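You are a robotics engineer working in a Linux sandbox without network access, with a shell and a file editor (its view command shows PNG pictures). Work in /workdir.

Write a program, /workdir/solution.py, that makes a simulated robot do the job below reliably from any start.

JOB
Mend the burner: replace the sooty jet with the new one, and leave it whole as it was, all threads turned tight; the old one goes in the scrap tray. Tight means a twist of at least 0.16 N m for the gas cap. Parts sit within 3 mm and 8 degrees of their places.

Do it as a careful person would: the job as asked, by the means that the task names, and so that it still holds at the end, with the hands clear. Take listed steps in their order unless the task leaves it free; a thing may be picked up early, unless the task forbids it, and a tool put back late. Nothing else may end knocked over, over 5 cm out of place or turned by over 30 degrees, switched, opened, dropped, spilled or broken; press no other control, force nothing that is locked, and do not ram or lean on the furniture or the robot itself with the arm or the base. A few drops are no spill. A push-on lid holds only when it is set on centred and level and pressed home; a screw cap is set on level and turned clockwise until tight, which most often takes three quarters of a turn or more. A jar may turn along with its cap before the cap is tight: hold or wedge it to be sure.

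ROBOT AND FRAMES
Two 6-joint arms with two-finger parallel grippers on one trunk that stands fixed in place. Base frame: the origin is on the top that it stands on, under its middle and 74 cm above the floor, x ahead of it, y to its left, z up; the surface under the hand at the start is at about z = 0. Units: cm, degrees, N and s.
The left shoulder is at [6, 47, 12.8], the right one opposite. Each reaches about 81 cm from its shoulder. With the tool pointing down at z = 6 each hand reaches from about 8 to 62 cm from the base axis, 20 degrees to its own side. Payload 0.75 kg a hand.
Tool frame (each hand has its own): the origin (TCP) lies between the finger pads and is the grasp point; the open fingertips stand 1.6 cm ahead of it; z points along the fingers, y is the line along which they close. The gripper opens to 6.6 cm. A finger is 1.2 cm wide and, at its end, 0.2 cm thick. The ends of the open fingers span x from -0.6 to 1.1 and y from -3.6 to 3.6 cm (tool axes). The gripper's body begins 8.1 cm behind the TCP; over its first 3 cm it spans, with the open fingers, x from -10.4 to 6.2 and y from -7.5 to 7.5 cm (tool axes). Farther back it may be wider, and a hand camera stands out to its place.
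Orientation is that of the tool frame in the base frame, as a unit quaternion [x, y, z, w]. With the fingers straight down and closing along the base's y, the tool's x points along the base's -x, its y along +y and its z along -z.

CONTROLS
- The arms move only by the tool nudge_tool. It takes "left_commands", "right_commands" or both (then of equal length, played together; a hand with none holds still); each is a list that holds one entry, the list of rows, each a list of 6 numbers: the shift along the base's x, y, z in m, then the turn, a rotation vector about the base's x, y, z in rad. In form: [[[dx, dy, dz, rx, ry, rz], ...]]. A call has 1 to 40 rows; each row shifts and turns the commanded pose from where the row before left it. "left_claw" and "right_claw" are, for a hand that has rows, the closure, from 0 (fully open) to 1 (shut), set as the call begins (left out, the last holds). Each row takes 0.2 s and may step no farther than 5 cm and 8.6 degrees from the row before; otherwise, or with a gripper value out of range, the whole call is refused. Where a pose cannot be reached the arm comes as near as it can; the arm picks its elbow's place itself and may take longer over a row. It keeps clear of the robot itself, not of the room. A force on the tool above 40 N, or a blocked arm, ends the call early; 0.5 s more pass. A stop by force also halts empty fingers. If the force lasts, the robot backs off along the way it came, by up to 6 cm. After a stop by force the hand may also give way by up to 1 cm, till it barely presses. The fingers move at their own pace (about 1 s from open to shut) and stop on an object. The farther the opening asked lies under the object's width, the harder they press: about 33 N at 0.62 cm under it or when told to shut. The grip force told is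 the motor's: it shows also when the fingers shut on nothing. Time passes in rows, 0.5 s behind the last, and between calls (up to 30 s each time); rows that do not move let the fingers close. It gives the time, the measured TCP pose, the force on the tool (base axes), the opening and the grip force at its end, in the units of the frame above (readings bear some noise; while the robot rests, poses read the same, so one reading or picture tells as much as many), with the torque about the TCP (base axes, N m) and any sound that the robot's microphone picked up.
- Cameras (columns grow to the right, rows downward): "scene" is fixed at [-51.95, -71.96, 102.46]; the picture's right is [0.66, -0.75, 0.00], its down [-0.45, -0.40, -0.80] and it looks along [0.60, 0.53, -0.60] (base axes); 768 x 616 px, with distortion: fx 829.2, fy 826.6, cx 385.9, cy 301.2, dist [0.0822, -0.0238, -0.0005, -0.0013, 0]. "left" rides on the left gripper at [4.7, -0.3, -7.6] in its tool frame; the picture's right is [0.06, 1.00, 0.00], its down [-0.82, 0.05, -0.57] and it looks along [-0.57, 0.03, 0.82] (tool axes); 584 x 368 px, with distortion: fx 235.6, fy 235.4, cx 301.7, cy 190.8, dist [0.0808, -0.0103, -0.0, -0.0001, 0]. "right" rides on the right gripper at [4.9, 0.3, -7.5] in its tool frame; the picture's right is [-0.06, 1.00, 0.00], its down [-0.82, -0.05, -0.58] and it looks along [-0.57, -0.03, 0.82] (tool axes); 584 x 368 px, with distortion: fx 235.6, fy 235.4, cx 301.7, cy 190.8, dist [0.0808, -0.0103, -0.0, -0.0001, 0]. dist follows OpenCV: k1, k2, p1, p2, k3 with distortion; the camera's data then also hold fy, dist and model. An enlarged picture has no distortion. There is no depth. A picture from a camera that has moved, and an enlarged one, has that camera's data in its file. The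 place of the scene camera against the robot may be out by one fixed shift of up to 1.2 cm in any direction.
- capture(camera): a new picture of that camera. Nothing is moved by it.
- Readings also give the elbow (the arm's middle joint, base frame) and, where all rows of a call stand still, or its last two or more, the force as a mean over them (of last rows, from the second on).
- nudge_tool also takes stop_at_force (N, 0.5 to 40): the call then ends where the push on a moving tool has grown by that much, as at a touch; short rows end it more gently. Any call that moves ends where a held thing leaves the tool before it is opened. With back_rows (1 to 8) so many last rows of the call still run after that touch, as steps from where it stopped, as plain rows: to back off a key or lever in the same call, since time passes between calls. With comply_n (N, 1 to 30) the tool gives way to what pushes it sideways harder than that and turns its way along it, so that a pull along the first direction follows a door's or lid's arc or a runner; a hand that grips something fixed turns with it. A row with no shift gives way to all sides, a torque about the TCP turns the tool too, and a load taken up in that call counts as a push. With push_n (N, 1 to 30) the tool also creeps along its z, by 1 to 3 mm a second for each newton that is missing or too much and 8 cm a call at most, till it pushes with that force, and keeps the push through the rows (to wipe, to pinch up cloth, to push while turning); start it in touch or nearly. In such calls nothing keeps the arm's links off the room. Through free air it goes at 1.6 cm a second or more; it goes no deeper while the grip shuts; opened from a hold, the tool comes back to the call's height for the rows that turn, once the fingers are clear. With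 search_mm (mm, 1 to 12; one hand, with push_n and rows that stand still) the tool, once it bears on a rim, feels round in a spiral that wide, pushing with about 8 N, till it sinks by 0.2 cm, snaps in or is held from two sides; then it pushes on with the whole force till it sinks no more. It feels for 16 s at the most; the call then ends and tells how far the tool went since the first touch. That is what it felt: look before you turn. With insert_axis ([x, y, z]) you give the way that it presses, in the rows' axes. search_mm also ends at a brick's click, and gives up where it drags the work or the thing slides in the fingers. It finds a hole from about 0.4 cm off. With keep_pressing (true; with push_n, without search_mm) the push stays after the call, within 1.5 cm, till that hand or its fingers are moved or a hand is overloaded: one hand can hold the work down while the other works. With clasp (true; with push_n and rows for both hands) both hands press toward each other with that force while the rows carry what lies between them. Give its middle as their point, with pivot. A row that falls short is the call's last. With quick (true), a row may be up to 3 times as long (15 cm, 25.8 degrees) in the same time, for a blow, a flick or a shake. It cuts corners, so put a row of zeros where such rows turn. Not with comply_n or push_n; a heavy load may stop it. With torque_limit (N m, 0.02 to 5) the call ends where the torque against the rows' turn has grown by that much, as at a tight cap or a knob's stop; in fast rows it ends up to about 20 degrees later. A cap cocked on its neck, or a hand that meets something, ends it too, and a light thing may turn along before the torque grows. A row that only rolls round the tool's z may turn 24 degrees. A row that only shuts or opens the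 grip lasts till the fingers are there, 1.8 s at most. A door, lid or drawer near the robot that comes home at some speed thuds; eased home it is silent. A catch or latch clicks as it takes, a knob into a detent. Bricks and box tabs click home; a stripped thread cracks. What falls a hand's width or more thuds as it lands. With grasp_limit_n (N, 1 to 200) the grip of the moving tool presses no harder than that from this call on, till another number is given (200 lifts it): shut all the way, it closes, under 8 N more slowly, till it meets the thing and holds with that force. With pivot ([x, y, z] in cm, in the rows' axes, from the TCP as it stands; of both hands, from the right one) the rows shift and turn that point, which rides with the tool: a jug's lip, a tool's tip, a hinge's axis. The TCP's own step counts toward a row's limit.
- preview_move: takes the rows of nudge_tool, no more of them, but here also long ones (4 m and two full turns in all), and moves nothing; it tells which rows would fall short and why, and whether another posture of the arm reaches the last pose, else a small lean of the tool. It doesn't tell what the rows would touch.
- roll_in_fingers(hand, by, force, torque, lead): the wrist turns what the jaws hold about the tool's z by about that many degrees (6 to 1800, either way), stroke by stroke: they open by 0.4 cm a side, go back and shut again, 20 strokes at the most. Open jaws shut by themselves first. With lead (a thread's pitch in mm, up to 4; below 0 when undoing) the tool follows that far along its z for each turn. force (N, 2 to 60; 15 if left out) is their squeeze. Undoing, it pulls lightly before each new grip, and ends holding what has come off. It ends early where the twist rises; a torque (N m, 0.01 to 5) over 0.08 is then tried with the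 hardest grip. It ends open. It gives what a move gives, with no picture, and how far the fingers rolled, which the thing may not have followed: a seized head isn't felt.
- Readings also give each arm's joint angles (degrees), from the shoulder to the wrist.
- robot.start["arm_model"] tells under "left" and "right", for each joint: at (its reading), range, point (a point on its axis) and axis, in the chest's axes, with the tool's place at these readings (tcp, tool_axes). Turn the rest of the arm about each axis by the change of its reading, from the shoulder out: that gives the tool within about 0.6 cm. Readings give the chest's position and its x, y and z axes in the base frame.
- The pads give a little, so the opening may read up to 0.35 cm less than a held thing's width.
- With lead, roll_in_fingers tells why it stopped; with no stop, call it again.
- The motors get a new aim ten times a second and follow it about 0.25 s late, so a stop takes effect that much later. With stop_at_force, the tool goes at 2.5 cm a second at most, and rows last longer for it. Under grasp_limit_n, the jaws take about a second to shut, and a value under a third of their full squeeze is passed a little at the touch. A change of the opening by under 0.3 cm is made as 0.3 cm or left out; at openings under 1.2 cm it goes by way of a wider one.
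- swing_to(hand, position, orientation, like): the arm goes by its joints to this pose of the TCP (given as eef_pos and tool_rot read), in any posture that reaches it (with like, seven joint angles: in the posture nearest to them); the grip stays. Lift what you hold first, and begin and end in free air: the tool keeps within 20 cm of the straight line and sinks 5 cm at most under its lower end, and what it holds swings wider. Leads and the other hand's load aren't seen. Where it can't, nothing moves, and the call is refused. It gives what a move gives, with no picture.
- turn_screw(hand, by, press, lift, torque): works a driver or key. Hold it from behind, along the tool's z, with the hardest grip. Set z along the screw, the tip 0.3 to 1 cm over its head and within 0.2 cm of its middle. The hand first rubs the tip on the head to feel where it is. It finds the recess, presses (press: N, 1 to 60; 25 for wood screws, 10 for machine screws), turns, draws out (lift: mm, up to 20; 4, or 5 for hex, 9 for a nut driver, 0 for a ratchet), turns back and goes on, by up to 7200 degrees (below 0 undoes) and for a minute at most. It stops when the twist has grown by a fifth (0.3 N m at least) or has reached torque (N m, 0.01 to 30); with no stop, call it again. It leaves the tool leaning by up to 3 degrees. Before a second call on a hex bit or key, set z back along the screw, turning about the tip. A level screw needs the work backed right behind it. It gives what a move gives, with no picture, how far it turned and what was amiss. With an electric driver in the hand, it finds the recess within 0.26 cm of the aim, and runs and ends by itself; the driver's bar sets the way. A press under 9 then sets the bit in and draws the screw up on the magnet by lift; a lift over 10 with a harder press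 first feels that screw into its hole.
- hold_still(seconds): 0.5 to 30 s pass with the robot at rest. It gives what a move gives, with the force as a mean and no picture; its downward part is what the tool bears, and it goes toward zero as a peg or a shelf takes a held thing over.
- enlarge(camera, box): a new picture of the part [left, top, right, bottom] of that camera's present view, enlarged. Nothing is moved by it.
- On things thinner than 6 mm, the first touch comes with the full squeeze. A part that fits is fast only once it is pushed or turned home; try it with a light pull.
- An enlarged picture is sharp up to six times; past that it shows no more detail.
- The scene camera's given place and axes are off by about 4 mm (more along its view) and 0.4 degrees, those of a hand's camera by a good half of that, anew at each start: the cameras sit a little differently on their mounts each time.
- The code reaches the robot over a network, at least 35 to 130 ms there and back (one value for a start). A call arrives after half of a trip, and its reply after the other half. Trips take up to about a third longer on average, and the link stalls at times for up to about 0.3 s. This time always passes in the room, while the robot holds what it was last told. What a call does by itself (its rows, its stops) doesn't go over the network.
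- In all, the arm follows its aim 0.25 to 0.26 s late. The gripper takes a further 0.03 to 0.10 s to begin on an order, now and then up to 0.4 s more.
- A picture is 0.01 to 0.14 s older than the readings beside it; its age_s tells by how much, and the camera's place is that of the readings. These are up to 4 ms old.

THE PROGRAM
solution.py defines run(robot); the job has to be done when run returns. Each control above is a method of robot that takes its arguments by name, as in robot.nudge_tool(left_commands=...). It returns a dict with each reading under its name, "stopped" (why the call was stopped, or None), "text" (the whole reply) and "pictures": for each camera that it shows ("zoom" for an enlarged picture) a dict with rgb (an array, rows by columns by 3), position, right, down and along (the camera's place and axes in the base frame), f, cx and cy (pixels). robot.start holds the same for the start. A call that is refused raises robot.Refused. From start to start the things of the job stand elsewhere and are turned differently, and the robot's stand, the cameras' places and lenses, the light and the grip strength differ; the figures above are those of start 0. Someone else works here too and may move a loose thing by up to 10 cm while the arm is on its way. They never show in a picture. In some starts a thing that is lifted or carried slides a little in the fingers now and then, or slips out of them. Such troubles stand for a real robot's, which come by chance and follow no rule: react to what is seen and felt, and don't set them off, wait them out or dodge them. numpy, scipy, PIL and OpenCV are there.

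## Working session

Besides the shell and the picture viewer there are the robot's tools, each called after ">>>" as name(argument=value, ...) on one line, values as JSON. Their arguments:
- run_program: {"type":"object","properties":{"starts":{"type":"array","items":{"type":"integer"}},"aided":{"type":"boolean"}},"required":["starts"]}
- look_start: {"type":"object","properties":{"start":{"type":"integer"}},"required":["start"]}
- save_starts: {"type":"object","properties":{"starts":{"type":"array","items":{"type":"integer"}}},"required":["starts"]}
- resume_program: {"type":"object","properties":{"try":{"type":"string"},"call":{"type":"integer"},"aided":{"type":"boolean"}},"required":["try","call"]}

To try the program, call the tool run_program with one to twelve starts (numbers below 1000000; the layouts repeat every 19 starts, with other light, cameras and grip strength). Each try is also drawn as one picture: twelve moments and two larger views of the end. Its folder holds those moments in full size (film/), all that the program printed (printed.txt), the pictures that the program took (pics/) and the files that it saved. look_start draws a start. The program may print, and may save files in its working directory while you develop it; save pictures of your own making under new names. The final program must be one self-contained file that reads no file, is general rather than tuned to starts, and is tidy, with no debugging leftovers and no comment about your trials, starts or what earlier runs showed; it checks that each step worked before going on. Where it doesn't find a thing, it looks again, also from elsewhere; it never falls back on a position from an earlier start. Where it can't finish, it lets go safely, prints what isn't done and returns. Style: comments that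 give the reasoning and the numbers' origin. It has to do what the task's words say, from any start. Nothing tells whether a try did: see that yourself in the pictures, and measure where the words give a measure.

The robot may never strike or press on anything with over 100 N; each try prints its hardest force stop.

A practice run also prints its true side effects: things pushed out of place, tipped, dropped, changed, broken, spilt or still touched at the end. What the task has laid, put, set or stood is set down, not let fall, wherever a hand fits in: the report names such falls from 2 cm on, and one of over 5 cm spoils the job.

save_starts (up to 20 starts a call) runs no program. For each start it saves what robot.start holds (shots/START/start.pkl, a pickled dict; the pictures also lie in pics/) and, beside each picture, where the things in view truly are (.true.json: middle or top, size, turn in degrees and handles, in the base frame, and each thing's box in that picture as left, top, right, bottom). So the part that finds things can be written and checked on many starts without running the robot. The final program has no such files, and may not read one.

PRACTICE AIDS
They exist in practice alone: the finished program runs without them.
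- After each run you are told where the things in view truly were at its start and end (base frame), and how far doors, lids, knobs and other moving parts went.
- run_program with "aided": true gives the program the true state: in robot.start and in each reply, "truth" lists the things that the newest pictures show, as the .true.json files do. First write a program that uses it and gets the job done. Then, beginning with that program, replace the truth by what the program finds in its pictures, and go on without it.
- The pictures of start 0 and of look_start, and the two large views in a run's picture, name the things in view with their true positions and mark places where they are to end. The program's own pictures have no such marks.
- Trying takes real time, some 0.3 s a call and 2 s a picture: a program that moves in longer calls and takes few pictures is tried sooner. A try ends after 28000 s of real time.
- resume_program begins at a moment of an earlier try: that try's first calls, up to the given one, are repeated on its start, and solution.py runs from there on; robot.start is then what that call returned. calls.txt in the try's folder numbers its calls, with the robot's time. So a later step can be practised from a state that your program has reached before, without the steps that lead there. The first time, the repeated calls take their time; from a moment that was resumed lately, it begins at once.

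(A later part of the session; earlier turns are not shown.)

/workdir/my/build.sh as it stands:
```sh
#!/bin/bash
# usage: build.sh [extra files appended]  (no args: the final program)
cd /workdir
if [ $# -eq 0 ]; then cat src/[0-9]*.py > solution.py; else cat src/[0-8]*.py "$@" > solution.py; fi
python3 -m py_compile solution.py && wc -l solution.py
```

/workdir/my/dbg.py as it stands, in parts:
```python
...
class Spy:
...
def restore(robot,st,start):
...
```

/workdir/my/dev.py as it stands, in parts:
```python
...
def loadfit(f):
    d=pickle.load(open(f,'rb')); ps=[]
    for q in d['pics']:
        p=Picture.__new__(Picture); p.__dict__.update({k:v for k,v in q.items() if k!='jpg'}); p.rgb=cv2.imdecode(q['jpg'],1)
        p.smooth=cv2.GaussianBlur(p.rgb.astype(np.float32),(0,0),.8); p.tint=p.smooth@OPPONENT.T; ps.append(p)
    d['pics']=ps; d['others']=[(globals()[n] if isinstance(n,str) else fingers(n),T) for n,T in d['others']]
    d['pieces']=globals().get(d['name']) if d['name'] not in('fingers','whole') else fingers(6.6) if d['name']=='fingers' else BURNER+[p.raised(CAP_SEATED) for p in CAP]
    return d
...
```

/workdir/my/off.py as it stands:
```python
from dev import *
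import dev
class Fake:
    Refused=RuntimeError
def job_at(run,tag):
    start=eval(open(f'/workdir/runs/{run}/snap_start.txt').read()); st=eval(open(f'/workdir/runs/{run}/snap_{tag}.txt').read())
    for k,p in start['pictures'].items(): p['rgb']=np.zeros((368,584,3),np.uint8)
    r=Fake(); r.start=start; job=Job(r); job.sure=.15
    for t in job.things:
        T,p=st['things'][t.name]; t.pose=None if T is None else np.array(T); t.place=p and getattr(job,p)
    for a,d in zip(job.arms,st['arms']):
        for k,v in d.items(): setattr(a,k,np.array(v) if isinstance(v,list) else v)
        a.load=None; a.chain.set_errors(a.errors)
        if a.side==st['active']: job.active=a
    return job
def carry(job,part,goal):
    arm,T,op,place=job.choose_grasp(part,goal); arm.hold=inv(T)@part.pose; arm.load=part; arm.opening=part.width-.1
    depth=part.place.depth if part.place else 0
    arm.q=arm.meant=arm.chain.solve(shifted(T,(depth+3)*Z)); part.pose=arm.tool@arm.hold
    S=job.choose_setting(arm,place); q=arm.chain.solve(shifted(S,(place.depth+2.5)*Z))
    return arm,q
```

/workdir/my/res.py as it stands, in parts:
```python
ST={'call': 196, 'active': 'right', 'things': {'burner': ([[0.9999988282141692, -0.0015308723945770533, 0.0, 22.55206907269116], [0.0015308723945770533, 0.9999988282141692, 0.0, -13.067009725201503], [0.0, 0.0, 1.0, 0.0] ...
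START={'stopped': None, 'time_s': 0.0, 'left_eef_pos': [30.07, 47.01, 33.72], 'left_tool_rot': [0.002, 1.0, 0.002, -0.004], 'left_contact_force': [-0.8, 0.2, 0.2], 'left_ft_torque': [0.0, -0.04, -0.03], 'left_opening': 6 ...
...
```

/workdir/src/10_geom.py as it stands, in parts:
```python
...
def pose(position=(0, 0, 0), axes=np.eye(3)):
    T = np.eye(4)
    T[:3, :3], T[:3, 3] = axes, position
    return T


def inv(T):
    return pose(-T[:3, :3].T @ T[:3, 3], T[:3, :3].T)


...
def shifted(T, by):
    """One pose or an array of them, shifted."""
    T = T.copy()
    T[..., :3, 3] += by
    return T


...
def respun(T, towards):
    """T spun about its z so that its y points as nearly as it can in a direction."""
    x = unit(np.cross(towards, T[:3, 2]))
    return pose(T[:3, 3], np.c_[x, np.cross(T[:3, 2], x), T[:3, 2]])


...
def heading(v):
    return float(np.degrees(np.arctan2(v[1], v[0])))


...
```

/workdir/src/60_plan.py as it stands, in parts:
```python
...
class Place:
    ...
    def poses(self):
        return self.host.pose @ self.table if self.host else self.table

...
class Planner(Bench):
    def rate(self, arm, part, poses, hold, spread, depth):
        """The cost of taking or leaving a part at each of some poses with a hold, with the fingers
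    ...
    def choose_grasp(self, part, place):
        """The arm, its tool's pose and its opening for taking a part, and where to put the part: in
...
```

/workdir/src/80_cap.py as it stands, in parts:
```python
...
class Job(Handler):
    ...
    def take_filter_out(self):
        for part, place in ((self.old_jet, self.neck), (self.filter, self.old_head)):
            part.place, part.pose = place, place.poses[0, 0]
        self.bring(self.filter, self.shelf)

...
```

```bash
cd /workdir; tail -45 runs/027_start48/log.txt | cut -c1-200; python3 my/sum.py runs/027_start{38,39,40,41,42,43,44,45,46,47,49} | cut -c1-170
```

```text
 174.5 #91     nudge l 20  F [ 2. -3.  5.] Tz 0.02 op 3.15 
 174.5 #91   travel miss [-0.02  0.03  0.03  0.35  0.03 -0.06]
 174.5 #92   fit25 CAP sup 0.98 at [ 9.98 18.09  5.68] moved [0.   0.03 0.09] rot [-0.3  0.8  6.3] z [0.02 0.   1.  ] 0.2s
 177.3 #93     truth gas cap [9.9, 18.1, 3.7] -33.0 1
 177.3 #93     nudge l 9  F [ 2. -3.  6.] Tz -0.01 op 3.15 
 177.3 #93   home_in 0.3 [-0.03  0.12  0.  ] rot [ 0.2 -0.   0.1]
 178.6 #94     truth gas cap [9.8, 17.9, 3.1] -33.0 0
 178.6 #94     nudge l 4  F [ 0. -3. 11.] Tz 0.05 op 3.15 
 178.6 #94   glide miss [-0.08 -0.07  0.16  0.01 -0.03 -0.  ]
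 179.9 #95     nudge l 2 {'left_claw': 0.24} F [ 1. -3.  6.] Tz -0.02 op 5.03 
 182.1 #96     nudge l 8  F [ -1.   2. -10.] Tz -0.01 op 5.03 
 182.1 #96   glide miss [ 0.15  0.02 -0.09  0.16  0.33 -0.21]
 182.1 #97   fit26 CAP sup 1.00 at [ 9.87 17.94  3.2 ] moved [-0.05  0.01  0.  ] rot [-0.6 -0.4 -0.7] z [-0.01  0.01  1.  ] 0.3s
 182.1 #97 SNAP bring_gascap
 182.1 #97 SNAP take_cap_off
 182.1 #97 >> take_filter_out
 182.1 #97 >> bring_gasfilter
 182.1 #97 > pick gas filter
 182.1 #97   grasp right slant -15 spread 1.80 lean 15 side 0 [ 62.  31.  58.  11.  84. 121.] 
 182.1 #97 > park left
 188.0 #98     nudge l 17  F [ 0. -2. -9.] Tz 0.06 op 5.03 
 188.0 #98   travel miss [-0.09 -0.12  0.04  0.01 -0.01 -0.01]
 192.2 #99     nudge r 18  F [ -8. -16.  -5.] Tz 0.04 op 6.6 
 192.2 #99   travel miss [ 0.11 -0.21  0.09  0.17 -0.23  0.22]
 193.5 #100     nudge r 2 {'right_claw': 0.49} F [ -8. -14.  -4.] Tz -0.01 op 3.4 
 193.5 #101     truth gas filter [27.0, 2.0, 15.7] -90.0 0
 193.5 #101   fit27 BURNER sup 0.98 at [27.17  2.06 13.82] moved [ 0.08 -0.01 -0.06] rot [-0.2  0.   0.1] z [0. 0. 1.] 0.3s
 193.5 #102   fit28 OLD_JET sup 0.95 at [27.09  2.07 12.77] moved [ 0.    0.   -0.01] rot [0.1 0.1 0. ] z [ 0. -0.  1.] 0.3s
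 193.5 #103   fit29 FILTER sup 1.00 at [27.09  2.07 15.69] moved [ 0.01  0.   -0.01] rot [0.  0.  3.3] z [ 0. -0.  1.] 0.1s
 197.7 #104     nudge r 13  F [1. 0. 5.] Tz -0.04 op 3.4 
 197.7 #104   home_in 0.12 [ 0.03  0.02 -0.13] rot [-0.4  0.2 -0. ]
 199.1 #105     truth gas filter [27.0, 2.0, 15.7] -91.0 0
 199.1 #105     nudge r 2 {'right_claw': 1.0} F [4. 4. 9.] Tz -0.02 op 1.48 
 200.8 #106     truth gas filter [27.1, 2.0, 15.9] -94.0 0
 200.8 #106     truth sooty jet [27.0, 2.0, 12.8] -91.0 0
 200.8 #106     nudge r 6  F [ -8. -16.  -6.] Tz 0.02 op 1.41 
 200.8 #106   glide miss [ 0.05  0.12 -0.08 -0.15  0.01  0.29]
 202.6 #107     truth gas filter [27.0, 2.0, 18.6] -94.0 0
 202.6 #107     nudge r 6  F [-11. -21.  -9.] Tz 0.07 op 1.41 
 202.6 #107   glide miss [-0.01  0.08 -0.05  0.01 -0.07  0.11]
 202.6 #107 > put right
 202.6 #107 FAILED bring_gasfilter Failed('there is no room to put the gas filter down')
 202.6 #107 FAILED take_filter_out Failed('there is no room to put the gas filter down')
 202.6 #107 > stand_back
 202.6 #107 > put right
===== runs/027_start38
 139.6 #85 SNAP survey
 342.9 #175   grasp right slant -90 spread 1.40 lean 23 side 14 [ 70.  19. 108.  -9.  28. 161.] 
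 353.2 #179   fit58 NEW_JET sup 0.71 at [24.18 -4.7   0.97] moved [-0.04  0.05  0.09]
 409.2 #211   fit71 NEW_JET sup 0.76 at [26.87  1.65 12.92] moved [-0.15  0.13  0.03]
 420.9 #217   fit74 FILTER sup 0.72 at [27.16  1.53 16.12] moved [ 0.02  0.01 -0.4 ]
 440.6 #219     nudge r 4 {'stop_at_force': 1} F [ 2. -1. -1.] Tz -0.02 op 1.4 STOP  2 : the force on the tool changed by as much as was asked; the commanded pose now lie
 441.9 #220     hold_ r 0 {'seconds': 0.8} F [-1. -3. -0.] Tz -0.0 op 1.4 
 445.4 #224   fit77 NEW_JET sup 0.62 at [26.92  1.88 12.94] moved [0.06 0.23 0.02]
 488.8 #245     nudge l 2 {'push_n': 6, 'search_mm': 3, } F [-0.  2. -1.] Tz 0.02 op 3.04 STOP  2 : it sank and bears again, or is held from two sides the left tool went 
 490.1 #246     hold_ l 0 {'seconds': 0.8} F [-0.  1. -1.] Tz 0.0 op 3.04 
 500.6 #248     nudge l 2 {'push_n': 6, 'search_mm': 3, } F [  2. -14.  10.] Tz 0.02 op 3.04 STOP  2 : it sank and bears again, or is held from two sides the left tool we
 502.0 #249     hold_ l 0 {'seconds': 0.8} F [  4. -13.   8.] Tz -0.0 op 3.04 
 588.0 #280     nudge l 40 {'torque_limit': 0.1} F [ 3. -5.  3.] Tz -0.14 op 3.16 STOP  33 : the torque grew by the amount asked
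   tighten Tz 0.12 0.24 0.24 0.24 0.27 0.23 0.23 0.29 0.27 0.28 0.31 0.33 0.31 0.33 0.35 0.34 0.37 0.37 0.35 0.37 0.38 0.35 0.39 0.33 0.36 0.44
   cap yaw 105.0@16.4 146.0@16.3 147.0@16.3 -176.0@16.1 -175.0@16.1 -134.0@16.0 -133.0@16.0 -93.0@15.9 77.0@15.8 76.0@15.8 75.0@15.8 74.0@15.8 73.0@15.8 72.0@15.8 71.0@15
 635.4 #319 > seek scrap tray
===== runs/027_start39
 109.7 #67 SNAP survey
 287.6 #141     nudge l 9  F [-0.  1. -0.] Tz -0.01 op 0.0 STOP  9 : the held thing left the tool
 289.0 #142     hold_ l 0 {'seconds': 0.8} F [-0. -1. -0.] Tz -0.01 op 0.0 
 289.0 #142 > find_again sooty jet
 401.9 #198   fit64 NEW_JET sup 0.69 at [26.64  2.12 12.83] moved [-0.06  0.01  0.02]
 404.6 #202   fit67 NEW_JET sup 0.77 at [26.75  2.16 12.74] moved [ 0.11  0.04 -0.09]
 422.3 #212   fit70 NEW_JET sup 0.66 at [26.71  2.25 12.76] moved [-0.05  0.09  0.01]
 469.2 #233     nudge l 2 {'push_n': 6, 'search_mm': 3, } F [ 2. -7.  3.] Tz -0.03 op 3.06 STOP  2 : it sank and bears again, or is held from two sides the left tool went
 470.6 #234     hold_ l 0 {'seconds': 0.8} F [ 2. -6.  3.] Tz -0.03 op 3.06 
 558.0 #264     nudge l 40 {'torque_limit': 0.1} F [ 5. -9.  5.] Tz -0.18 op 3.17 STOP  28 : the torque grew by the amount asked
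   tighten Tz 0.07 0.28 0.25 0.25 0.27 0.24 0.29 0.34 0.33 0.32 0.34 0.33 0.33 0.34 0.35 0.37 0.35 0.37 0.4 0.36 0.34 0.36 0.41 0.39 0.26 0.34 0.35 0.33 0.29 0.32 0.07 0.
   cap yaw 103.0@16.4 144.0@16.2 -177.0@16.1 -176.0@16.1 -137.0@16.0 -88.0@15.8 -87.0@15.8 115.0@15.8 114.0@15.8 113.0@15.8 112.0@15.8 111.0@15.8 110.0@15.8 109.0@15.8 10
 630.0 #323 > seek scrap tray
===== runs/027_start40
  81.5 #51 SNAP survey
 246.8 #130   grasp right slant -80 spread 0.65 lean 30 side -30 [ 22.  10. 127.  10.  70. 108.] 
 256.5 #134   fit35 NEW_JET sup 0.62 at [ 25.07 -37.02   0.6 ] moved [0.03 0.   0.05]
 256.5 #134 > find_again new jet
 256.5 #134 > seek new jet
 263.4 #140   grasp right slant -80 spread 0.65 lean 30 side -30 [ 21.   9. 128.  10.  70. 108.] 
 268.8 #143   fit37 NEW_JET sup 0.63 at [ 25.09 -37.03   0.62] moved [0.12 0.06 0.04]
 377.9 #204     nudge r 2 {'push_n': 6, 'search_mm': 3, } F [-2. -2.  1.] Tz 0.03 op 3.06 STOP  2 : it sank and bears again, or is held from two sides the right tool went
 379.2 #205     hold_ r 0 {'seconds': 0.8} F [-0. -1.  0.] Tz -0.04 op 3.06 
 458.2 #235     nudge r 40 {'torque_limit': 0.1} F [-0. -2. -0.] Tz -0.21 op 3.17 STOP  27 : the torque grew by the amount asked
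   tighten Tz 0.12 0.23 0.3 0.25 0.22 0.3 0.28 0.24 0.3 0.27 0.24 0.11 0.12 0.09 0.11 0.11 0.14 0.22 0.23 0.28 0.28 0.31 0.31 0.31 0.3 0.35 0.29 0.31 0.38 0.34 0.34 0.34 
   cap yaw 58.0@16.4 103.0@16.2 143.0@16.1 144.0@16.1 -174.0@16.0 -134.0@15.8 -133.0@15.8 73.0@15.8 72.0@15.8 71.0@15.8 70.0@15.8 69.0@15.8 68.0@15.8 67.0@15.8 66.0@15.8 
 515.1 #286 > seek scrap tray
===== runs/027_start41
  84.5 #52 SNAP survey
 224.6 #110   fit28 FILTER sup 0.57 at [ 21.9  -36.74   8.62] moved [0.05 0.05 0.49]
 374.1 #178     nudge r 4 {'stop_at_force': 1} F [ -4. -17.  -7.] Tz -0.04 op 1.43 STOP  2 : the force on the tool changed by as much as was asked; the commanded pose now
 375.4 #179     hold_ r 0 {'seconds': 0.8} F [ -4. -18.  -7.] Tz 0.0 op 1.43 
 375.4 #180   fit50 FILTER sup 0.76 at [22.85  1.45 16.36] moved [-0.04  0.02  0.23]
 375.4 #180   fit51 FILTER sup 0.76 at [22.83  1.48 15.82] moved [-0.06  0.05 -0.31]
 375.4 #180   fit52 FILTER sup 0.76 at [22.85  1.45 16.36] moved [-0.04  0.02  0.23]
 379.7 #185   fit55 FILTER sup 0.76 at [22.63  1.4  18.06] moved [-0.02 -0.01  0.01]
 409.2 #200     nudge r 2 {'push_n': 6, 'search_mm': 3, } F [ -3. -13.  -6.] Tz 0.04 op 1.41 STOP  2 : it sank and bears again, or is held from two sides the right tool w
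 410.6 #201     hold_ r 0 {'seconds': 0.8} F [ -3. -12.  -6.] Tz 0.01 op 1.41 
 560.2 #260     nudge l 40 {'torque_limit': 0.1} F [ 2. -6.  5.] Tz -0.09 op 3.12 STOP  28 : the torque grew by the amount asked
   tighten Tz 0.11 0.27 0.18 0.23 0.27 0.26 0.26 0.26 0.3 0.31 0.29 0.29 0.34 0.34 0.36 0.39 0.37 0.37 0.33 0.35 0.44
   cap yaw 82.0@16.4 83.0@16.4 122.0@16.2 123.0@16.2 173.0@16.1 -149.0@16.0 -147.0@16.0 -98.0@15.8 98.0@15.8 97.0@15.8 96.0@15.8 95.0@15.8 94.0@15.8 93.0@15.8 92.0@15.8 9
 611.8 #297 > seek scrap tray
===== runs/027_start42
  93.6 #57 SNAP survey
 453.1 #224     nudge r 40 {'torque_limit': 0.1} F [-1.  1. -0.] Tz -0.14 op 3.17 STOP  26 : the torque grew by the amount asked
   tighten Tz 0.21 0.19 0.22 0.07 0.09 0.17 0.18 0.23 0.23 0.23 0.25 0.24 0.29 0.26 0.3 0.31 0.28 0.36 0.35 0.32 0.34 0.39 0.36 0.36 0.36 0.36 0.32 0.4 0.33 0.36 0.35 0.4
   cap yaw 56.0@16.4 97.0@16.2 137.0@16.1 138.0@16.1 180.0@16.0 -180.0@16.0 -140.0@15.8 71.0@15.8 70.0@15.8 69.0@15.8 68.0@15.8 67.0@15.8 66.0@15.8 65.0@15.8 64.0@15.8 63
 506.9 #268 > seek scrap tray
===== runs/027_start43
  89.7 #51 SNAP survey
 396.6 #194     nudge r 4 {'stop_at_force': 1} F [-0.  1. -2.] Tz 0.0 op 3.14 STOP  2 : the force on the tool changed by as much as was asked; the commanded pose now lies
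 398.0 #195     hold_ r 0 {'seconds': 0.8} F [ 0.  1. -1.] Tz -0.01 op 3.14 
 489.6 #226     nudge r 40 {'torque_limit': 0.1} F [ 1.  0. -1.] Tz -0.26 op 3.08 STOP  28 : the torque grew by the amount asked
   tighten Tz 0.08 0.21 0.2 0.25 0.28 0.26 0.26 0.3 0.29 0.33 0.27 0.29 0.32 0.31 0.39 0.33 0.31 0.37 0.34 0.33 0.36 0.33 0.36 0.37 0.3 0.43
   cap yaw 88.0@16.4 128.0@16.2 129.0@16.2 170.0@16.1 -147.0@16.0 -107.0@15.8 105.0@15.8 104.0@15.8 103.0@15.8 102.0@15.8 101.0@15.8 100.0@15.8 99.0@15.8 98.0@15.8 97.0@1
 545.2 #266 > seek scrap tray
 552.0 #271   fit64 TRAY sup 0.76 at [21.33 23.3   1.52] moved [-0.27  2.5   0.02]
===== runs/027_start44
  76.4 #49 SNAP survey
 336.6 #172     nudge r 2 {'push_n': 6, 'search_mm': 3, } F [1. 2. 2.] Tz -0.01 op 1.41 STOP  2 : it sank and bears again, or is held from two sides the right tool went s
 338.0 #173     hold_ r 0 {'seconds': 0.8} F [1. 2. 1.] Tz 0.01 op 1.41 
 396.0 #201     nudge l 2 {'push_n': 6, 'search_mm': 3, } F [ 2. -2.  1.] Tz -0.02 op 3.09 STOP  2 : it sank and bears again, or is held from two sides the left tool went
 397.4 #202     hold_ l 0 {'seconds': 0.8} F [ 2. -2.  1.] Tz 0.0 op 3.09 
 485.4 #233     nudge l 40 {'torque_limit': 0.1} F [ 2. -5.  4.] Tz -0.26 op 3.08 STOP  29 : the torque grew by the amount asked
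   tighten Tz 0.19 0.22 0.24 0.24 0.21 0.26 0.29 0.26 0.26 0.3 0.27 0.28 0.34 0.33 0.39 0.34 0.31 0.37 0.34 0.38 0.38 0.38 0.37 0.35 0.36 0.38 0.43
   cap yaw 87.0@16.4 126.0@16.2 168.0@16.1 170.0@16.1 -148.0@16.0 -109.0@15.8 99.0@15.8 98.0@15.8 97.0@15.8 96.0@15.8 95.0@15.8 94.0@15.8 93.0@15.8 92.0@15.8 91.0@15.8 90
 529.0 #272 > seek scrap tray
===== runs/027_start45
  82.3 #50 SNAP survey
 384.6 #196     nudge r 2 {'push_n': 6, 'search_mm': 3, } F [ -4. -10.  -9.] Tz -0.04 op 3.07 STOP  2 : it sank and bears again, or is held from two sides the right tool 
 385.9 #197     hold_ r 0 {'seconds': 0.8} F [2. 6. 5.] Tz -0.02 op 3.07 
 482.2 #230     nudge r 40 {'torque_limit': 0.1} F [-4. -9.  1.] Tz -0.17 op 3.07 STOP  36 : the torque grew by the amount asked
   tighten Tz 0.15 0.17 0.19 0.18 0.23 0.19 0.24 0.24 0.27 0.23 0.26 0.26 0.28 0.28 0.32 0.32 0.29 0.32 0.37 0.37 0.4 0.31 0.36 0.34 0.36 0.33 0.35 0.36 0.35 0.33 0.35 0.
   cap yaw 30.0@16.4 31.0@16.4 76.0@16.3 116.0@16.1 117.0@16.1 166.0@16.0 -154.0@15.9 -153.0@15.9 9.0@15.8 8.0@15.8 7.0@15.8 6.0@15.8 5.0@15.8 4.0@15.8 3.0@15.8 2.0@15.8 
 559.1 #291 > seek scrap tray
===== runs/027_start46
  88.8 #56 SNAP survey
 253.6 #134   grasp right slant -80 spread 1.40 lean 2 side 0 [ 67. -18. 153.   1.  45.  -3.] 
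 306.0 #165   fit46 NEW_JET sup 0.74 at [27.64  1.71 12.8 ] moved [-0.   -0.11  0.01]
 320.6 #171     nudge r 2 {'push_n': 6, 'search_mm': 3, } F [-2. -2. -0.] Tz -0.01 op 1.41 STOP  2 : it sank and bears again, or is held from two sides the right tool wen
 321.9 #172     hold_ r 0 {'seconds': 0.8} F [-2. -2. -1.] Tz -0.0 op 1.41 
 464.8 #227     nudge l 40 {'torque_limit': 0.1} F [ 4. -8.  4.] Tz -0.22 op 3.08 STOP  29 : the torque grew by the amount asked
   tighten Tz 0.17 0.22 0.22 0.24 0.25 0.26 0.25 0.3 0.28 0.29 0.29 0.28 0.3 0.34 0.32 0.31 0.31 0.34 0.33 0.35 0.35 0.36 0.39 0.38 0.36 0.38 0.35 0.41 0.44
   cap yaw 96.0@16.4 97.0@16.4 149.0@16.2 -179.0@16.1 -177.0@16.1 -139.0@16.0 -138.0@16.0 -7.0@15.9 -91.0@15.8 97.0@15.8 96.0@15.8 95.0@15.8 94.0@15.8 93.0@15.8 92.0@15.8
 517.1 #269 > seek scrap tray
===== runs/027_start47
  85.0 #49 SNAP survey
 308.0 #163     nudge r 2 {'push_n': 6, 'search_mm': 3, } F [2. 3. 4.] Tz -0.0 op 1.4 STOP  2 : it sank and bears again, or is held from two sides the right tool went sin
 309.4 #164     hold_ r 0 {'seconds': 0.8} F [1. 3. 2.] Tz -0.04 op 1.4 
 352.8 #189     nudge r 2 {'push_n': 6, 'search_mm': 3, } F [3. 5. 3.] Tz 0.01 op 3.06 STOP  2 : it sank and bears again, or is held from two sides the right tool went si
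 354.2 #190     hold_ r 0 {'seconds': 0.8} F [2. 4. 4.] Tz -0.02 op 3.06 
 443.0 #221     nudge r 40 {'torque_limit': 0.1} F [1. 4. 2.] Tz -0.14 op 3.15 STOP  28 : the torque grew by the amount asked
   tighten Tz 0.11 0.24 0.24 0.26 0.28 0.32 0.28 0.31 0.27 0.33 0.33 0.32 0.34 0.35 0.37 0.35 0.37 0.38 0.35 0.36 0.33 0.32 0.36 0.46
   cap yaw 46.0@16.4 47.0@16.4 88.0@16.2 90.0@16.2 130.0@16.1 170.0@16.0 171.0@16.0 -141.0@15.8 61.0@15.8 60.0@15.8 59.0@15.8 58.0@15.8 57.0@15.8 56.0@15.8 55.0@15.8 54.0
 487.5 #258 > seek scrap tray
===== runs/027_start49
 107.6 #63 SNAP survey
 276.8 #140   grasp left slant -80 spread 0.80 lean 15 side 15 [-81.  25.  98.  16.  53.   9.] 
 402.2 #204     nudge l 2 {'push_n': 6, 'search_mm': 3, } F [ 0. -2.  1.] Tz -0.05 op 3.06 STOP  2 : it sank and bears again, or is held from two sides the left tool went
 403.6 #205     hold_ l 0 {'seconds': 0.8} F [ 0. -1.  1.] Tz -0.02 op 3.06 
 491.9 #235     nudge l 40 {'torque_limit': 0.1} F [ 1.  1. -1.] Tz -0.1 op 3.15 STOP  35 : the torque grew by the amount asked
   tighten Tz 0.12 0.18 0.19 0.24 0.21 0.21 0.24 0.25 0.24 0.3 0.27 0.26 0.22 0.32 0.28 0.29 0.29 0.33 0.35 0.32 0.36 0.32 0.35 0.36 0.34 0.37 0.38 0.36 0.39 0.39 0.36 0.
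   cap yaw 77.0@16.4 118.0@16.3 156.0@16.1 157.0@16.1 -152.0@16.0 -121.0@15.9 -120.0@15.9 35.0@15.8 34.0@15.8 33.0@15.8 32.0@15.8 31.0@15.8 30.0@15.8 29.0@15.8 28.0@15.8 
 547.3 #282 > seek scrap tray
```

```bash
cd /workdir/my; grep -n "RACK sup\|truth.*rack\|truth.*block" ../runs/027_start48/log.txt | cut -c1-170; cat > t51.py <<'EOF'
from off import *
job=job_at('027_start48','take_cap_off')
for part, place in ((job.old_jet, job.neck), (job.filter, job.old_head)): part.place, part.pose = place, place.poses[0, 0]
print('rack',job.rack.pose[:3,3],heading(job.rack.pose[:,0]),'leaflet',job.leaflet.pose[:3,3], 'newjet',job.new_jet.middle)
arm,T,op,place=job.choose_grasp(job.filter,job.shelf); print(place is job.shelf)
for dz in (0,-.1,-.2,-.3):
    arm.hold=inv(shifted(T,dz*Z))@job.filter.pose; arm.load=job.filter
    hold=respun(arm.hold,Y); c=job.rate(arm,job.filter,place.poses,hold,1.2,place.depth); print(dz,c.min(1),np.isfinite(c).sum())
print(hold)
EOF
OMP_NUM_THREADS=1 python3 t51.py
```

```text
70:  73.2 #44   fit17 RACK sup 0.02 at [37.35  6.85  4.38] moved [-1.45  2.85  0.  ] rot [-0.  -0.  -2.7] z [-0.  0.  1.] 0.2s
71:  73.2 #44   fit18 RACK sup 0.09 at [39.49  2.39  4.38] moved [ 0.69 -1.61 -0.  ] rot [-0.  -0.  77.5] z [-0.  0.  1.] 1.2s
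74:  77.4 #47   fit19 RACK sup 1.00 at [ 27.3  -31.01   4.35] moved [ 0.1  -4.21 -0.03] rot [-0.   0.1  0. ] z [0. 0. 1.] 0.1s
rack [ 27.293 -31.008  -0.032] 0.04363480599562283 leaflet [64.906  4.479  0.   ] newjet [38.567  4.481  0.55 ]
True
0 [0.204 0.204] 46
-0.1 [0.657 0.657] 46
-0.2 [2.284 2.284] 46
-0.3 [5.094 5.095] 46
[[-0.966  0.     0.259 -0.243]
 [ 0.     1.     0.     0.   ]
 [-0.259  0.    -0.966  2.368]
 [ 0.     0.     0.     1.   ]]
```

```bash
cd /workdir; cat my/mkresume.py; python3 my/mkresume.py 027_start48 take_cap_off; cat > my/e9.py <<'EOF'

_cs=Planner.choose_setting
def cs(self,arm,place):
    r=_cs(self,arm,place)
    if r is None:
        pickle.dump(dict(hold=arm.hold,foot=arm.chain.foot,q=arm.q,things={t.name:t.pose for t in self.things}),open('cs.pkl','wb')); print(arm.hold); raise SystemExit
    return r
Planner.choose_setting=cs
def run(robot):
    job=restore(Spy(robot),ST,START)
    try: job.take_filter_out()
    except SystemExit: pass
EOF
my/build.sh my/dbg.py my/res.py my/e9.py
```

```text
"""usage: mkresume.py runs/NNN_startS TAG  -> my/res.py with ST and START; prints the call number"""
import sys,pickle,numpy as np,json,glob
run,tag=sys.argv[1:3]
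s=int(run.rstrip('/').split('start')[-1])
st=open(f'{run}/snap_{tag}.txt').read()
try: start=eval(open(f'{run}/snap_start.txt').read())
except FileNotFoundError:
    d=pickle.load(open(f'shots/{s}/start.pkl','rb'))
    L=lambda v:{k:L(x) for k,x in v.items() if k not in('rgb','truth','text')} if isinstance(v,dict) else np.asarray(v).tolist()
    start=L(d)
open('my/res.py','w').write(f"ST={st}\nSTART={start!r}\nfor _p in START['pictures'].values(): _p['rgb']=np.zeros((368,584,3),np.uint8)\n")
print('call',eval(st)['call'])
1751 solution.pyTraceback (most recent call last):
  File "/workdir/my/mkresume.py", line 5, in <module>
    st=open(f'{run}/snap_{tag}.txt').read()
       ~~~~^^^^^^^^^^^^^^^^^^^^^^^^^
FileNotFoundError: [Errno 2] No such file or directory: '027_start48/snap_take_cap_off.txt'
```

>>> resume_program(try="027_start48", call=97, aided=true)

```text
start 48: the program crashed; ended at 182 s after 0 calls; force stops 0; side effects: none; picture: runs/028_start48/film.png
truly, at the start (base frame, cm): new jet middle [38.5, 4.4, 0.6], turned -57.0 degrees; gas cap middle [27.0, 2.0, 15.8], turned -90.0 degrees; scrap tray top [27.0, 38.0, 0.4], turned -90.0 degrees; scrap tray middle [27.0, 38.0, 1.4], turned -90.0 degrees; leaflet middle [63.2, 4.8, 13.3], turned -92.0 degrees
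truly, at the end (base frame, cm): new jet middle [38.5, 4.4, 0.6], turned -57.0 degrees; gas filter middle [27.0, 2.0, 15.7], turned -90.0 degrees; gas cap middle [9.8, 17.9, 3.1], turned -33.0 degrees; sooty jet middle [27.0, 2.0, 12.8], turned -90.0 degrees; scrap tray top [27.0, 38.0, 0.4], turned -90.0 degrees; scrap tray middle [27.0, 38.0, 1.4], turned -90.0 degrees
Traceback (most recent call last):
  File "solution.py", line 1750, in run
    try: job.take_filter_out()
         ~~~~~~~~~~~~~~~~~~~^^
  File "solution.py", line 1600, in take_filter_out
    self.bring(self.filter, self.shelf)
    ~~~~~~~~~~^^^^^^^^^^^^^^^^^^^^^^^^^
  File "solution.py", line 1502, in bring
    held = self.pick(part, goal)
  File "solution.py", line 1695, in g
    return f(self,*a,**k)
  File "solution.py", line 1407, in pick
    arm, T, opening, place = self.choose_grasp(part, goal)
                             ~~~~~~~~~~~~~~~~~^^^^^^^^^^^^
  File "solution.py", line 1718, in cg
    arm,T,op,to=r=_cg(self,part,place); h=inv(T)@part.pose
                  ~~~^^^^^^^^^^^^^^^^^
  File "solution.py", line 1300, in choose_grasp
    raise Failed(f"no grasp takes the {part.name} from where it is to where it should go")
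<run_path>.Failed: no grasp takes the gas filter from where it is to where it should go
```

```bash
cd /workdir; python3 my/mkresume.py runs/027_start48 take_cap_off; my/build.sh my/dbg.py my/res.py my/e9.py
```

```text
call 97
1751 solution.py
```

>>> resume_program(try="027_start48", call=97, aided=true)

```text
start 48: the program ran to its end; ended at 220 s after 20 calls; force stops 0; side effects: none; picture: runs/029_start48/film.png
truly, at the start (base frame, cm): new jet middle [38.5, 4.4, 0.6], turned -57.0 degrees; gas cap middle [27.0, 2.0, 15.8], turned -90.0 degrees; scrap tray top [27.0, 38.0, 0.4], turned -90.0 degrees; scrap tray middle [27.0, 38.0, 1.4], turned -90.0 degrees; leaflet middle [63.2, 4.8, 13.3], turned -92.0 degrees
truly, at the end (base frame, cm): new jet middle [38.5, 4.4, 0.6], turned -57.0 degrees; gas filter middle [27.0, -26.0, 4.8], turned 15.0 degrees; gas cap middle [9.8, 17.9, 3.1], turned -33.0 degrees; sooty jet middle [27.0, 2.0, 12.8], turned -90.0 degrees; scrap tray top [27.0, 38.0, 0.4], turned -90.0 degrees; scrap tray middle [27.0, 38.0, 1.4], turned -90.0 degrees
```

```bash
cd /workdir; grep -A14 -m1 "FILTER sup" runs/029_start48/log.txt | cut -c1-150; grep -A11 -m1 "FILTER sup" runs/027_start46/log.txt | cut -c1-150; cat > my/t52.py <<'EOF'
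from off import *
for n in (27,28,29):
    d=loadfit(f'/workdir/runs/027_start48/fit{n:03d}.pkl'); print(d['name']); print(d['pose']); print(d['others'][-1][1]) if n==29 else 0
print(np.linalg.det(d['pose'][:3,:3]))
EOF
cd my; python3 t52.py
```

```text
 193.2 #103   fit3 FILTER sup 1.00 at [27.09  2.07 15.69] moved [ 0.    0.   -0.01] rot [ 0.   0.  -3.5] z [ 0. -0.  1.] 0.1s
 197.3 #104     nudge r 13  F [-1. -3.  3.] Tz -0.03 op 3.4 
 201.9 #105     nudge r 20  F [3. 1. 5.] Tz -0.05 op 3.4 
 201.9 #105   home_in 0.12 [-0.06 -0.04 -0.23] [0.03 0.02 0.04] rot [ 0.2 -0.2  0.1]
 203.3 #106     nudge r 2 {'right_claw': 1.0} F [ -5. -10.   0.] Tz 0.05 op 1.41 
 205.0 #107     truth gas filter [27.0, 2.0, 16.6] -90.0 0
 205.0 #107     nudge r 6  F [ -9. -17.  -8.] Tz 0.04 op 1.41 
 205.0 #107   glide miss [-0.04  0.05 -0.15 -0.18  0.02  0.33]
 206.8 #108     truth gas filter [27.0, 2.1, 19.5] -90.0 0
 206.8 #108     nudge r 6  F [ -9. -20.  -9.] Tz 0.08 op 1.41 
 206.8 #108   glide miss [-0.01  0.08 -0.02 -0.07 -0.15  0.11]
 206.8 #108 > put right
 211.8 #109     truth gas filter [27.2, -26.2, 8.1] 15.0 0
 211.8 #109     nudge r 22  F [0. 1. 6.] Tz -0.02 op 1.41 
 211.8 #109   travel miss [ 0.18  0.03  0.13 -0.17  0.16  0.13]
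 200.9 #104   fit26 FILTER sup 1.00 at [27.59  1.85 15.7 ] moved [ 0.02 -0.01 -0.  ] rot [ 0.  -0.1 -1.1] z [-0. -0.  1.] 0.2s
 205.4 #105     nudge r 14  F [3. 3. 7.] Tz -0.05 op 3.4 
 205.4 #105   home_in 0.12 [ 0.07 -0.02  0.04] rot [ 0.  -0.5  0.1]
 206.7 #106     truth gas filter [27.1, 2.1, 15.7] -90.0 0
 206.7 #106     nudge r 2 {'right_claw': 1.0} F [ 4.  4. 10.] Tz 0.04 op 1.41 
 208.5 #107     truth gas filter [26.9, 2.0, 16.5] -90.0 1
 208.5 #107     truth sooty jet [27.0, 2.0, 12.8] -89.0 0
 208.5 #107     nudge r 6  F [-13. -23.  -8.] Tz 0.03 op 1.41 
 208.5 #107   glide miss [-0.14 -0.04 -0.1  -0.19  0.01  0.29]
 210.3 #108     truth gas filter [26.8, 1.9, 19.3] -90.0 1
 210.3 #108     nudge r 6  F [-13. -23. -12.] Tz 0.01 op 1.41 
 210.3 #108   glide miss [-0.17 -0.08 -0.15 -0.16  0.06  0.19]
BURNER
[[ 1.     0.     0.001 27.157]
 [-0.     1.     0.003  2.009]
 [-0.001 -0.003  1.    -0.062]
 [ 0.     0.     0.     1.   ]]
OLD_JET
[[ 1.     0.     0.001 27.088]
 [-0.     1.    -0.001  2.075]
 [-0.001  0.001  1.    10.255]
 [ 0.     0.     0.     1.   ]]
FILTER
[[ 0.998 -0.057  0.    27.094]
 [ 0.057  0.998 -0.     2.07 ]
 [-0.     0.     1.    14.579]
 [ 0.     0.     0.     1.   ]]
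[[-0.486  0.864 -0.13  27.879]
 [ 0.832  0.503  0.232  0.522]
 [ 0.266  0.004 -0.964 21.665]
 [ 0.     0.     0.     1.   ]]
1.0000000000000016
```

```bash
cd /workdir; cat > solution.py <<'EOF'
def run(robot):
    print(robot.start['text'][:900])
EOF
```

```text
(no output)
```

>>> resume_program(try="027_start48", call=104, aided=true)

```text
start 48: the program ran to its end; ended at 198 s after 0 calls; force stops 0; side effects: none; picture: runs/030_start48/film.png
truly, at the start (base frame, cm): new jet middle [38.5, 4.4, 0.6], turned -57.0 degrees; gas cap middle [27.0, 2.0, 15.8], turned -90.0 degrees; scrap tray top [27.0, 38.0, 0.4], turned -90.0 degrees; scrap tray middle [27.0, 38.0, 1.4], turned -90.0 degrees; leaflet middle [63.2, 4.8, 13.3], turned -92.0 degrees
truly, at the end (base frame, cm): new jet middle [38.5, 4.4, 0.6], turned -57.0 degrees; gas filter middle [27.0, 2.0, 15.7], turned -90.0 degrees; gas cap middle [9.8, 17.9, 3.1], turned -33.0 degrees; sooty jet middle [27.0, 2.0, 12.8], turned -90.0 degrees; scrap tray top [27.0, 38.0, 0.4], turned -90.0 degrees; scrap tray middle [27.0, 38.0, 1.4], turned -90.0 degrees; leaflet middle [63.2, 4.8, 13.3], turned -92.0 degrees
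time_s: 197.7
left_eef_pos: [29.71, 46.86, 32.35]
left_tool_rot: [0.023, 1.0, 0.005, -0.004]
left_contact_force: [1.5, -0.6, -3.5]
left_ft_torque: [0.05, -0.21, 0.05]
left_opening: 5.03
left_finger_force: 0.1
left_joint angles: [0.9, -20.0, 0.0, 91.9, -0.7, 108.5, -2.0]
left_elbow: [1.41, 47.09, 43.01]
right_eef_pos: [27.48, 1.63, 16.63]
right_tool_rot: [0.489, 0.865, 0.056, -0.094]
right_contact_force: [1.5, 1.6, 5.7]
right_ft_torque: [-0.33, 0.26, 0.04]
right_opening: 3.4
right_finger_force: 0.2
right_joint angles: [62.2, 31.3, 0.0, 57.3, 10.7, 84.6, 120.8]
right_elbow: [15.59, -28.71, 35.4]
right joints allow a turn about the tool's z of: [50.0, -290.0]
chest position: [-0.0, 0.0, 12.81]
chest axes: [[1.0, 0.0, 0.0], [0.0, 1.0, 0.0], [0.0, 0.0, 1.0]]
```

>>> resume_program(try="027_start48", call=105, aided=true)

```text
start 48: the program ran to its end; ended at 199 s after 0 calls; force stops 0; side effects: jet old is still touched; gas filter is still touched; picture: runs/031_start48/film.png
truly, at the start (base frame, cm): new jet middle [38.5, 4.4, 0.6], turned -57.0 degrees; gas cap middle [27.0, 2.0, 15.8], turned -90.0 degrees; scrap tray top [27.0, 38.0, 0.4], turned -90.0 degrees; scrap tray middle [27.0, 38.0, 1.4], turned -90.0 degrees; leaflet middle [63.2, 4.8, 13.3], turned -92.0 degrees
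truly, at the end (base frame, cm): new jet middle [38.5, 4.4, 0.6], turned -57.0 degrees; gas filter middle [27.0, 2.0, 15.7], turned -91.0 degrees; gas cap middle [9.8, 17.9, 3.1], turned -33.0 degrees; sooty jet middle [27.0, 2.0, 12.8], turned -90.0 degrees; scrap tray top [27.0, 38.0, 0.4], turned -90.0 degrees; scrap tray middle [27.0, 38.0, 1.4], turned -90.0 degrees; leaflet middle [63.2, 4.8, 13.3], turned -92.0 degrees
time_s: 199.1
left_eef_pos: [29.71, 46.86, 32.37]
left_tool_rot: [0.023, 1.0, 0.005, -0.003]
left_contact_force: [1.6, -0.5, -3.0]
left_mean force: [2.62, -0.75, -2.41]
left_ft_torque: [0.0, -0.15, 0.02]
left_opening: 5.03
left_finger_force: 0.0
left_joint angles: [0.9, -20.0, 0.0, 91.9, -0.7, 108.5, -2.0]
left_elbow: [1.41, 47.12, 42.99]
right_eef_pos: [27.47, 1.64, 16.38]
right_tool_rot: [0.487, 0.866, 0.057, -0.095]
right_contact_force: [2.7, 3.9, 8.4]
right_mean force: [3.03, 3.67, 7.43]
right_ft_torque: [-0.33, 0.14, 0.02]
right_opening: 1.48
right_finger_force: 33.2
right_joint angles: [62.2, 31.3, 0.0, 57.7, 10.7, 84.1, 120.4]
right_elbow: [15.61, -28.7, 35.4]
right joints allow a turn about the tool's z of: [50.0, -290.0]
chest position: [-0.0, 0.0, 12.81]
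chest axes: [[1.0, 0.0, 0.0001], [0.0, 1.0, 0.0], [-0.0001, 0.0, 1.0]]
```

>>> resume_program(try="027_start48", call=106, aided=true)

```text
start 48: the program ran to its end; ended at 201 s after 0 calls; force stops 0; side effects: jet old is still touched; gas filter is still touched; picture: runs/032_start48/film.png
truly, at the start (base frame, cm): new jet middle [38.5, 4.4, 0.6], turned -57.0 degrees; gas cap middle [27.0, 2.0, 15.8], turned -90.0 degrees; scrap tray top [27.0, 38.0, 0.4], turned -90.0 degrees; scrap tray middle [27.0, 38.0, 1.4], turned -90.0 degrees; leaflet middle [63.2, 4.8, 13.3], turned -92.0 degrees
truly, at the end (base frame, cm): new jet middle [38.5, 4.4, 0.6], turned -57.0 degrees; gas filter middle [27.0, 2.0, 16.9], turned -91.0 degrees; gas cap middle [9.8, 17.9, 3.1], turned -33.0 degrees; sooty jet middle [27.0, 2.0, 13.9], turned -90.0 degrees; scrap tray top [27.0, 38.0, 0.4], turned -90.0 degrees; scrap tray middle [27.0, 38.0, 1.4], turned -90.0 degrees; leaflet middle [63.2, 4.8, 13.3], turned -92.0 degrees
time_s: 200.8
left_eef_pos: [29.7, 46.86, 32.39]
left_tool_rot: [0.023, 1.0, 0.005, -0.003]
left_contact_force: [1.8, -0.5, -2.4]
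left_ft_torque: [0.05, -0.17, 0.05]
left_opening: 5.03
left_finger_force: 0.1
left_joint angles: [0.9, -20.0, 0.0, 91.9, -0.7, 108.5, -2.0]
left_elbow: [1.31, 47.09, 43.01]
right_eef_pos: [27.48, 1.69, 17.53]
right_tool_rot: [0.487, 0.867, 0.057, -0.094]
right_contact_force: [-10.1, -20.0, -7.8]
right_ft_torque: [0.34, -0.1, -0.03]
right_opening: 1.48
right_finger_force: 33.6
right_joint angles: [62.2, 31.5, 0.0, 55.1, 10.7, 86.5, 120.9]
right_elbow: [15.69, -28.61, 35.3]
right joints allow a turn about the tool's z of: [50.0, -290.0]
chest position: [-0.0, 0.0, 12.81]
chest axes: [[1.0, 0.0, 0.0], [0.0, 1.0, 0.0], [0.0, 0.0, 1.0]]
```

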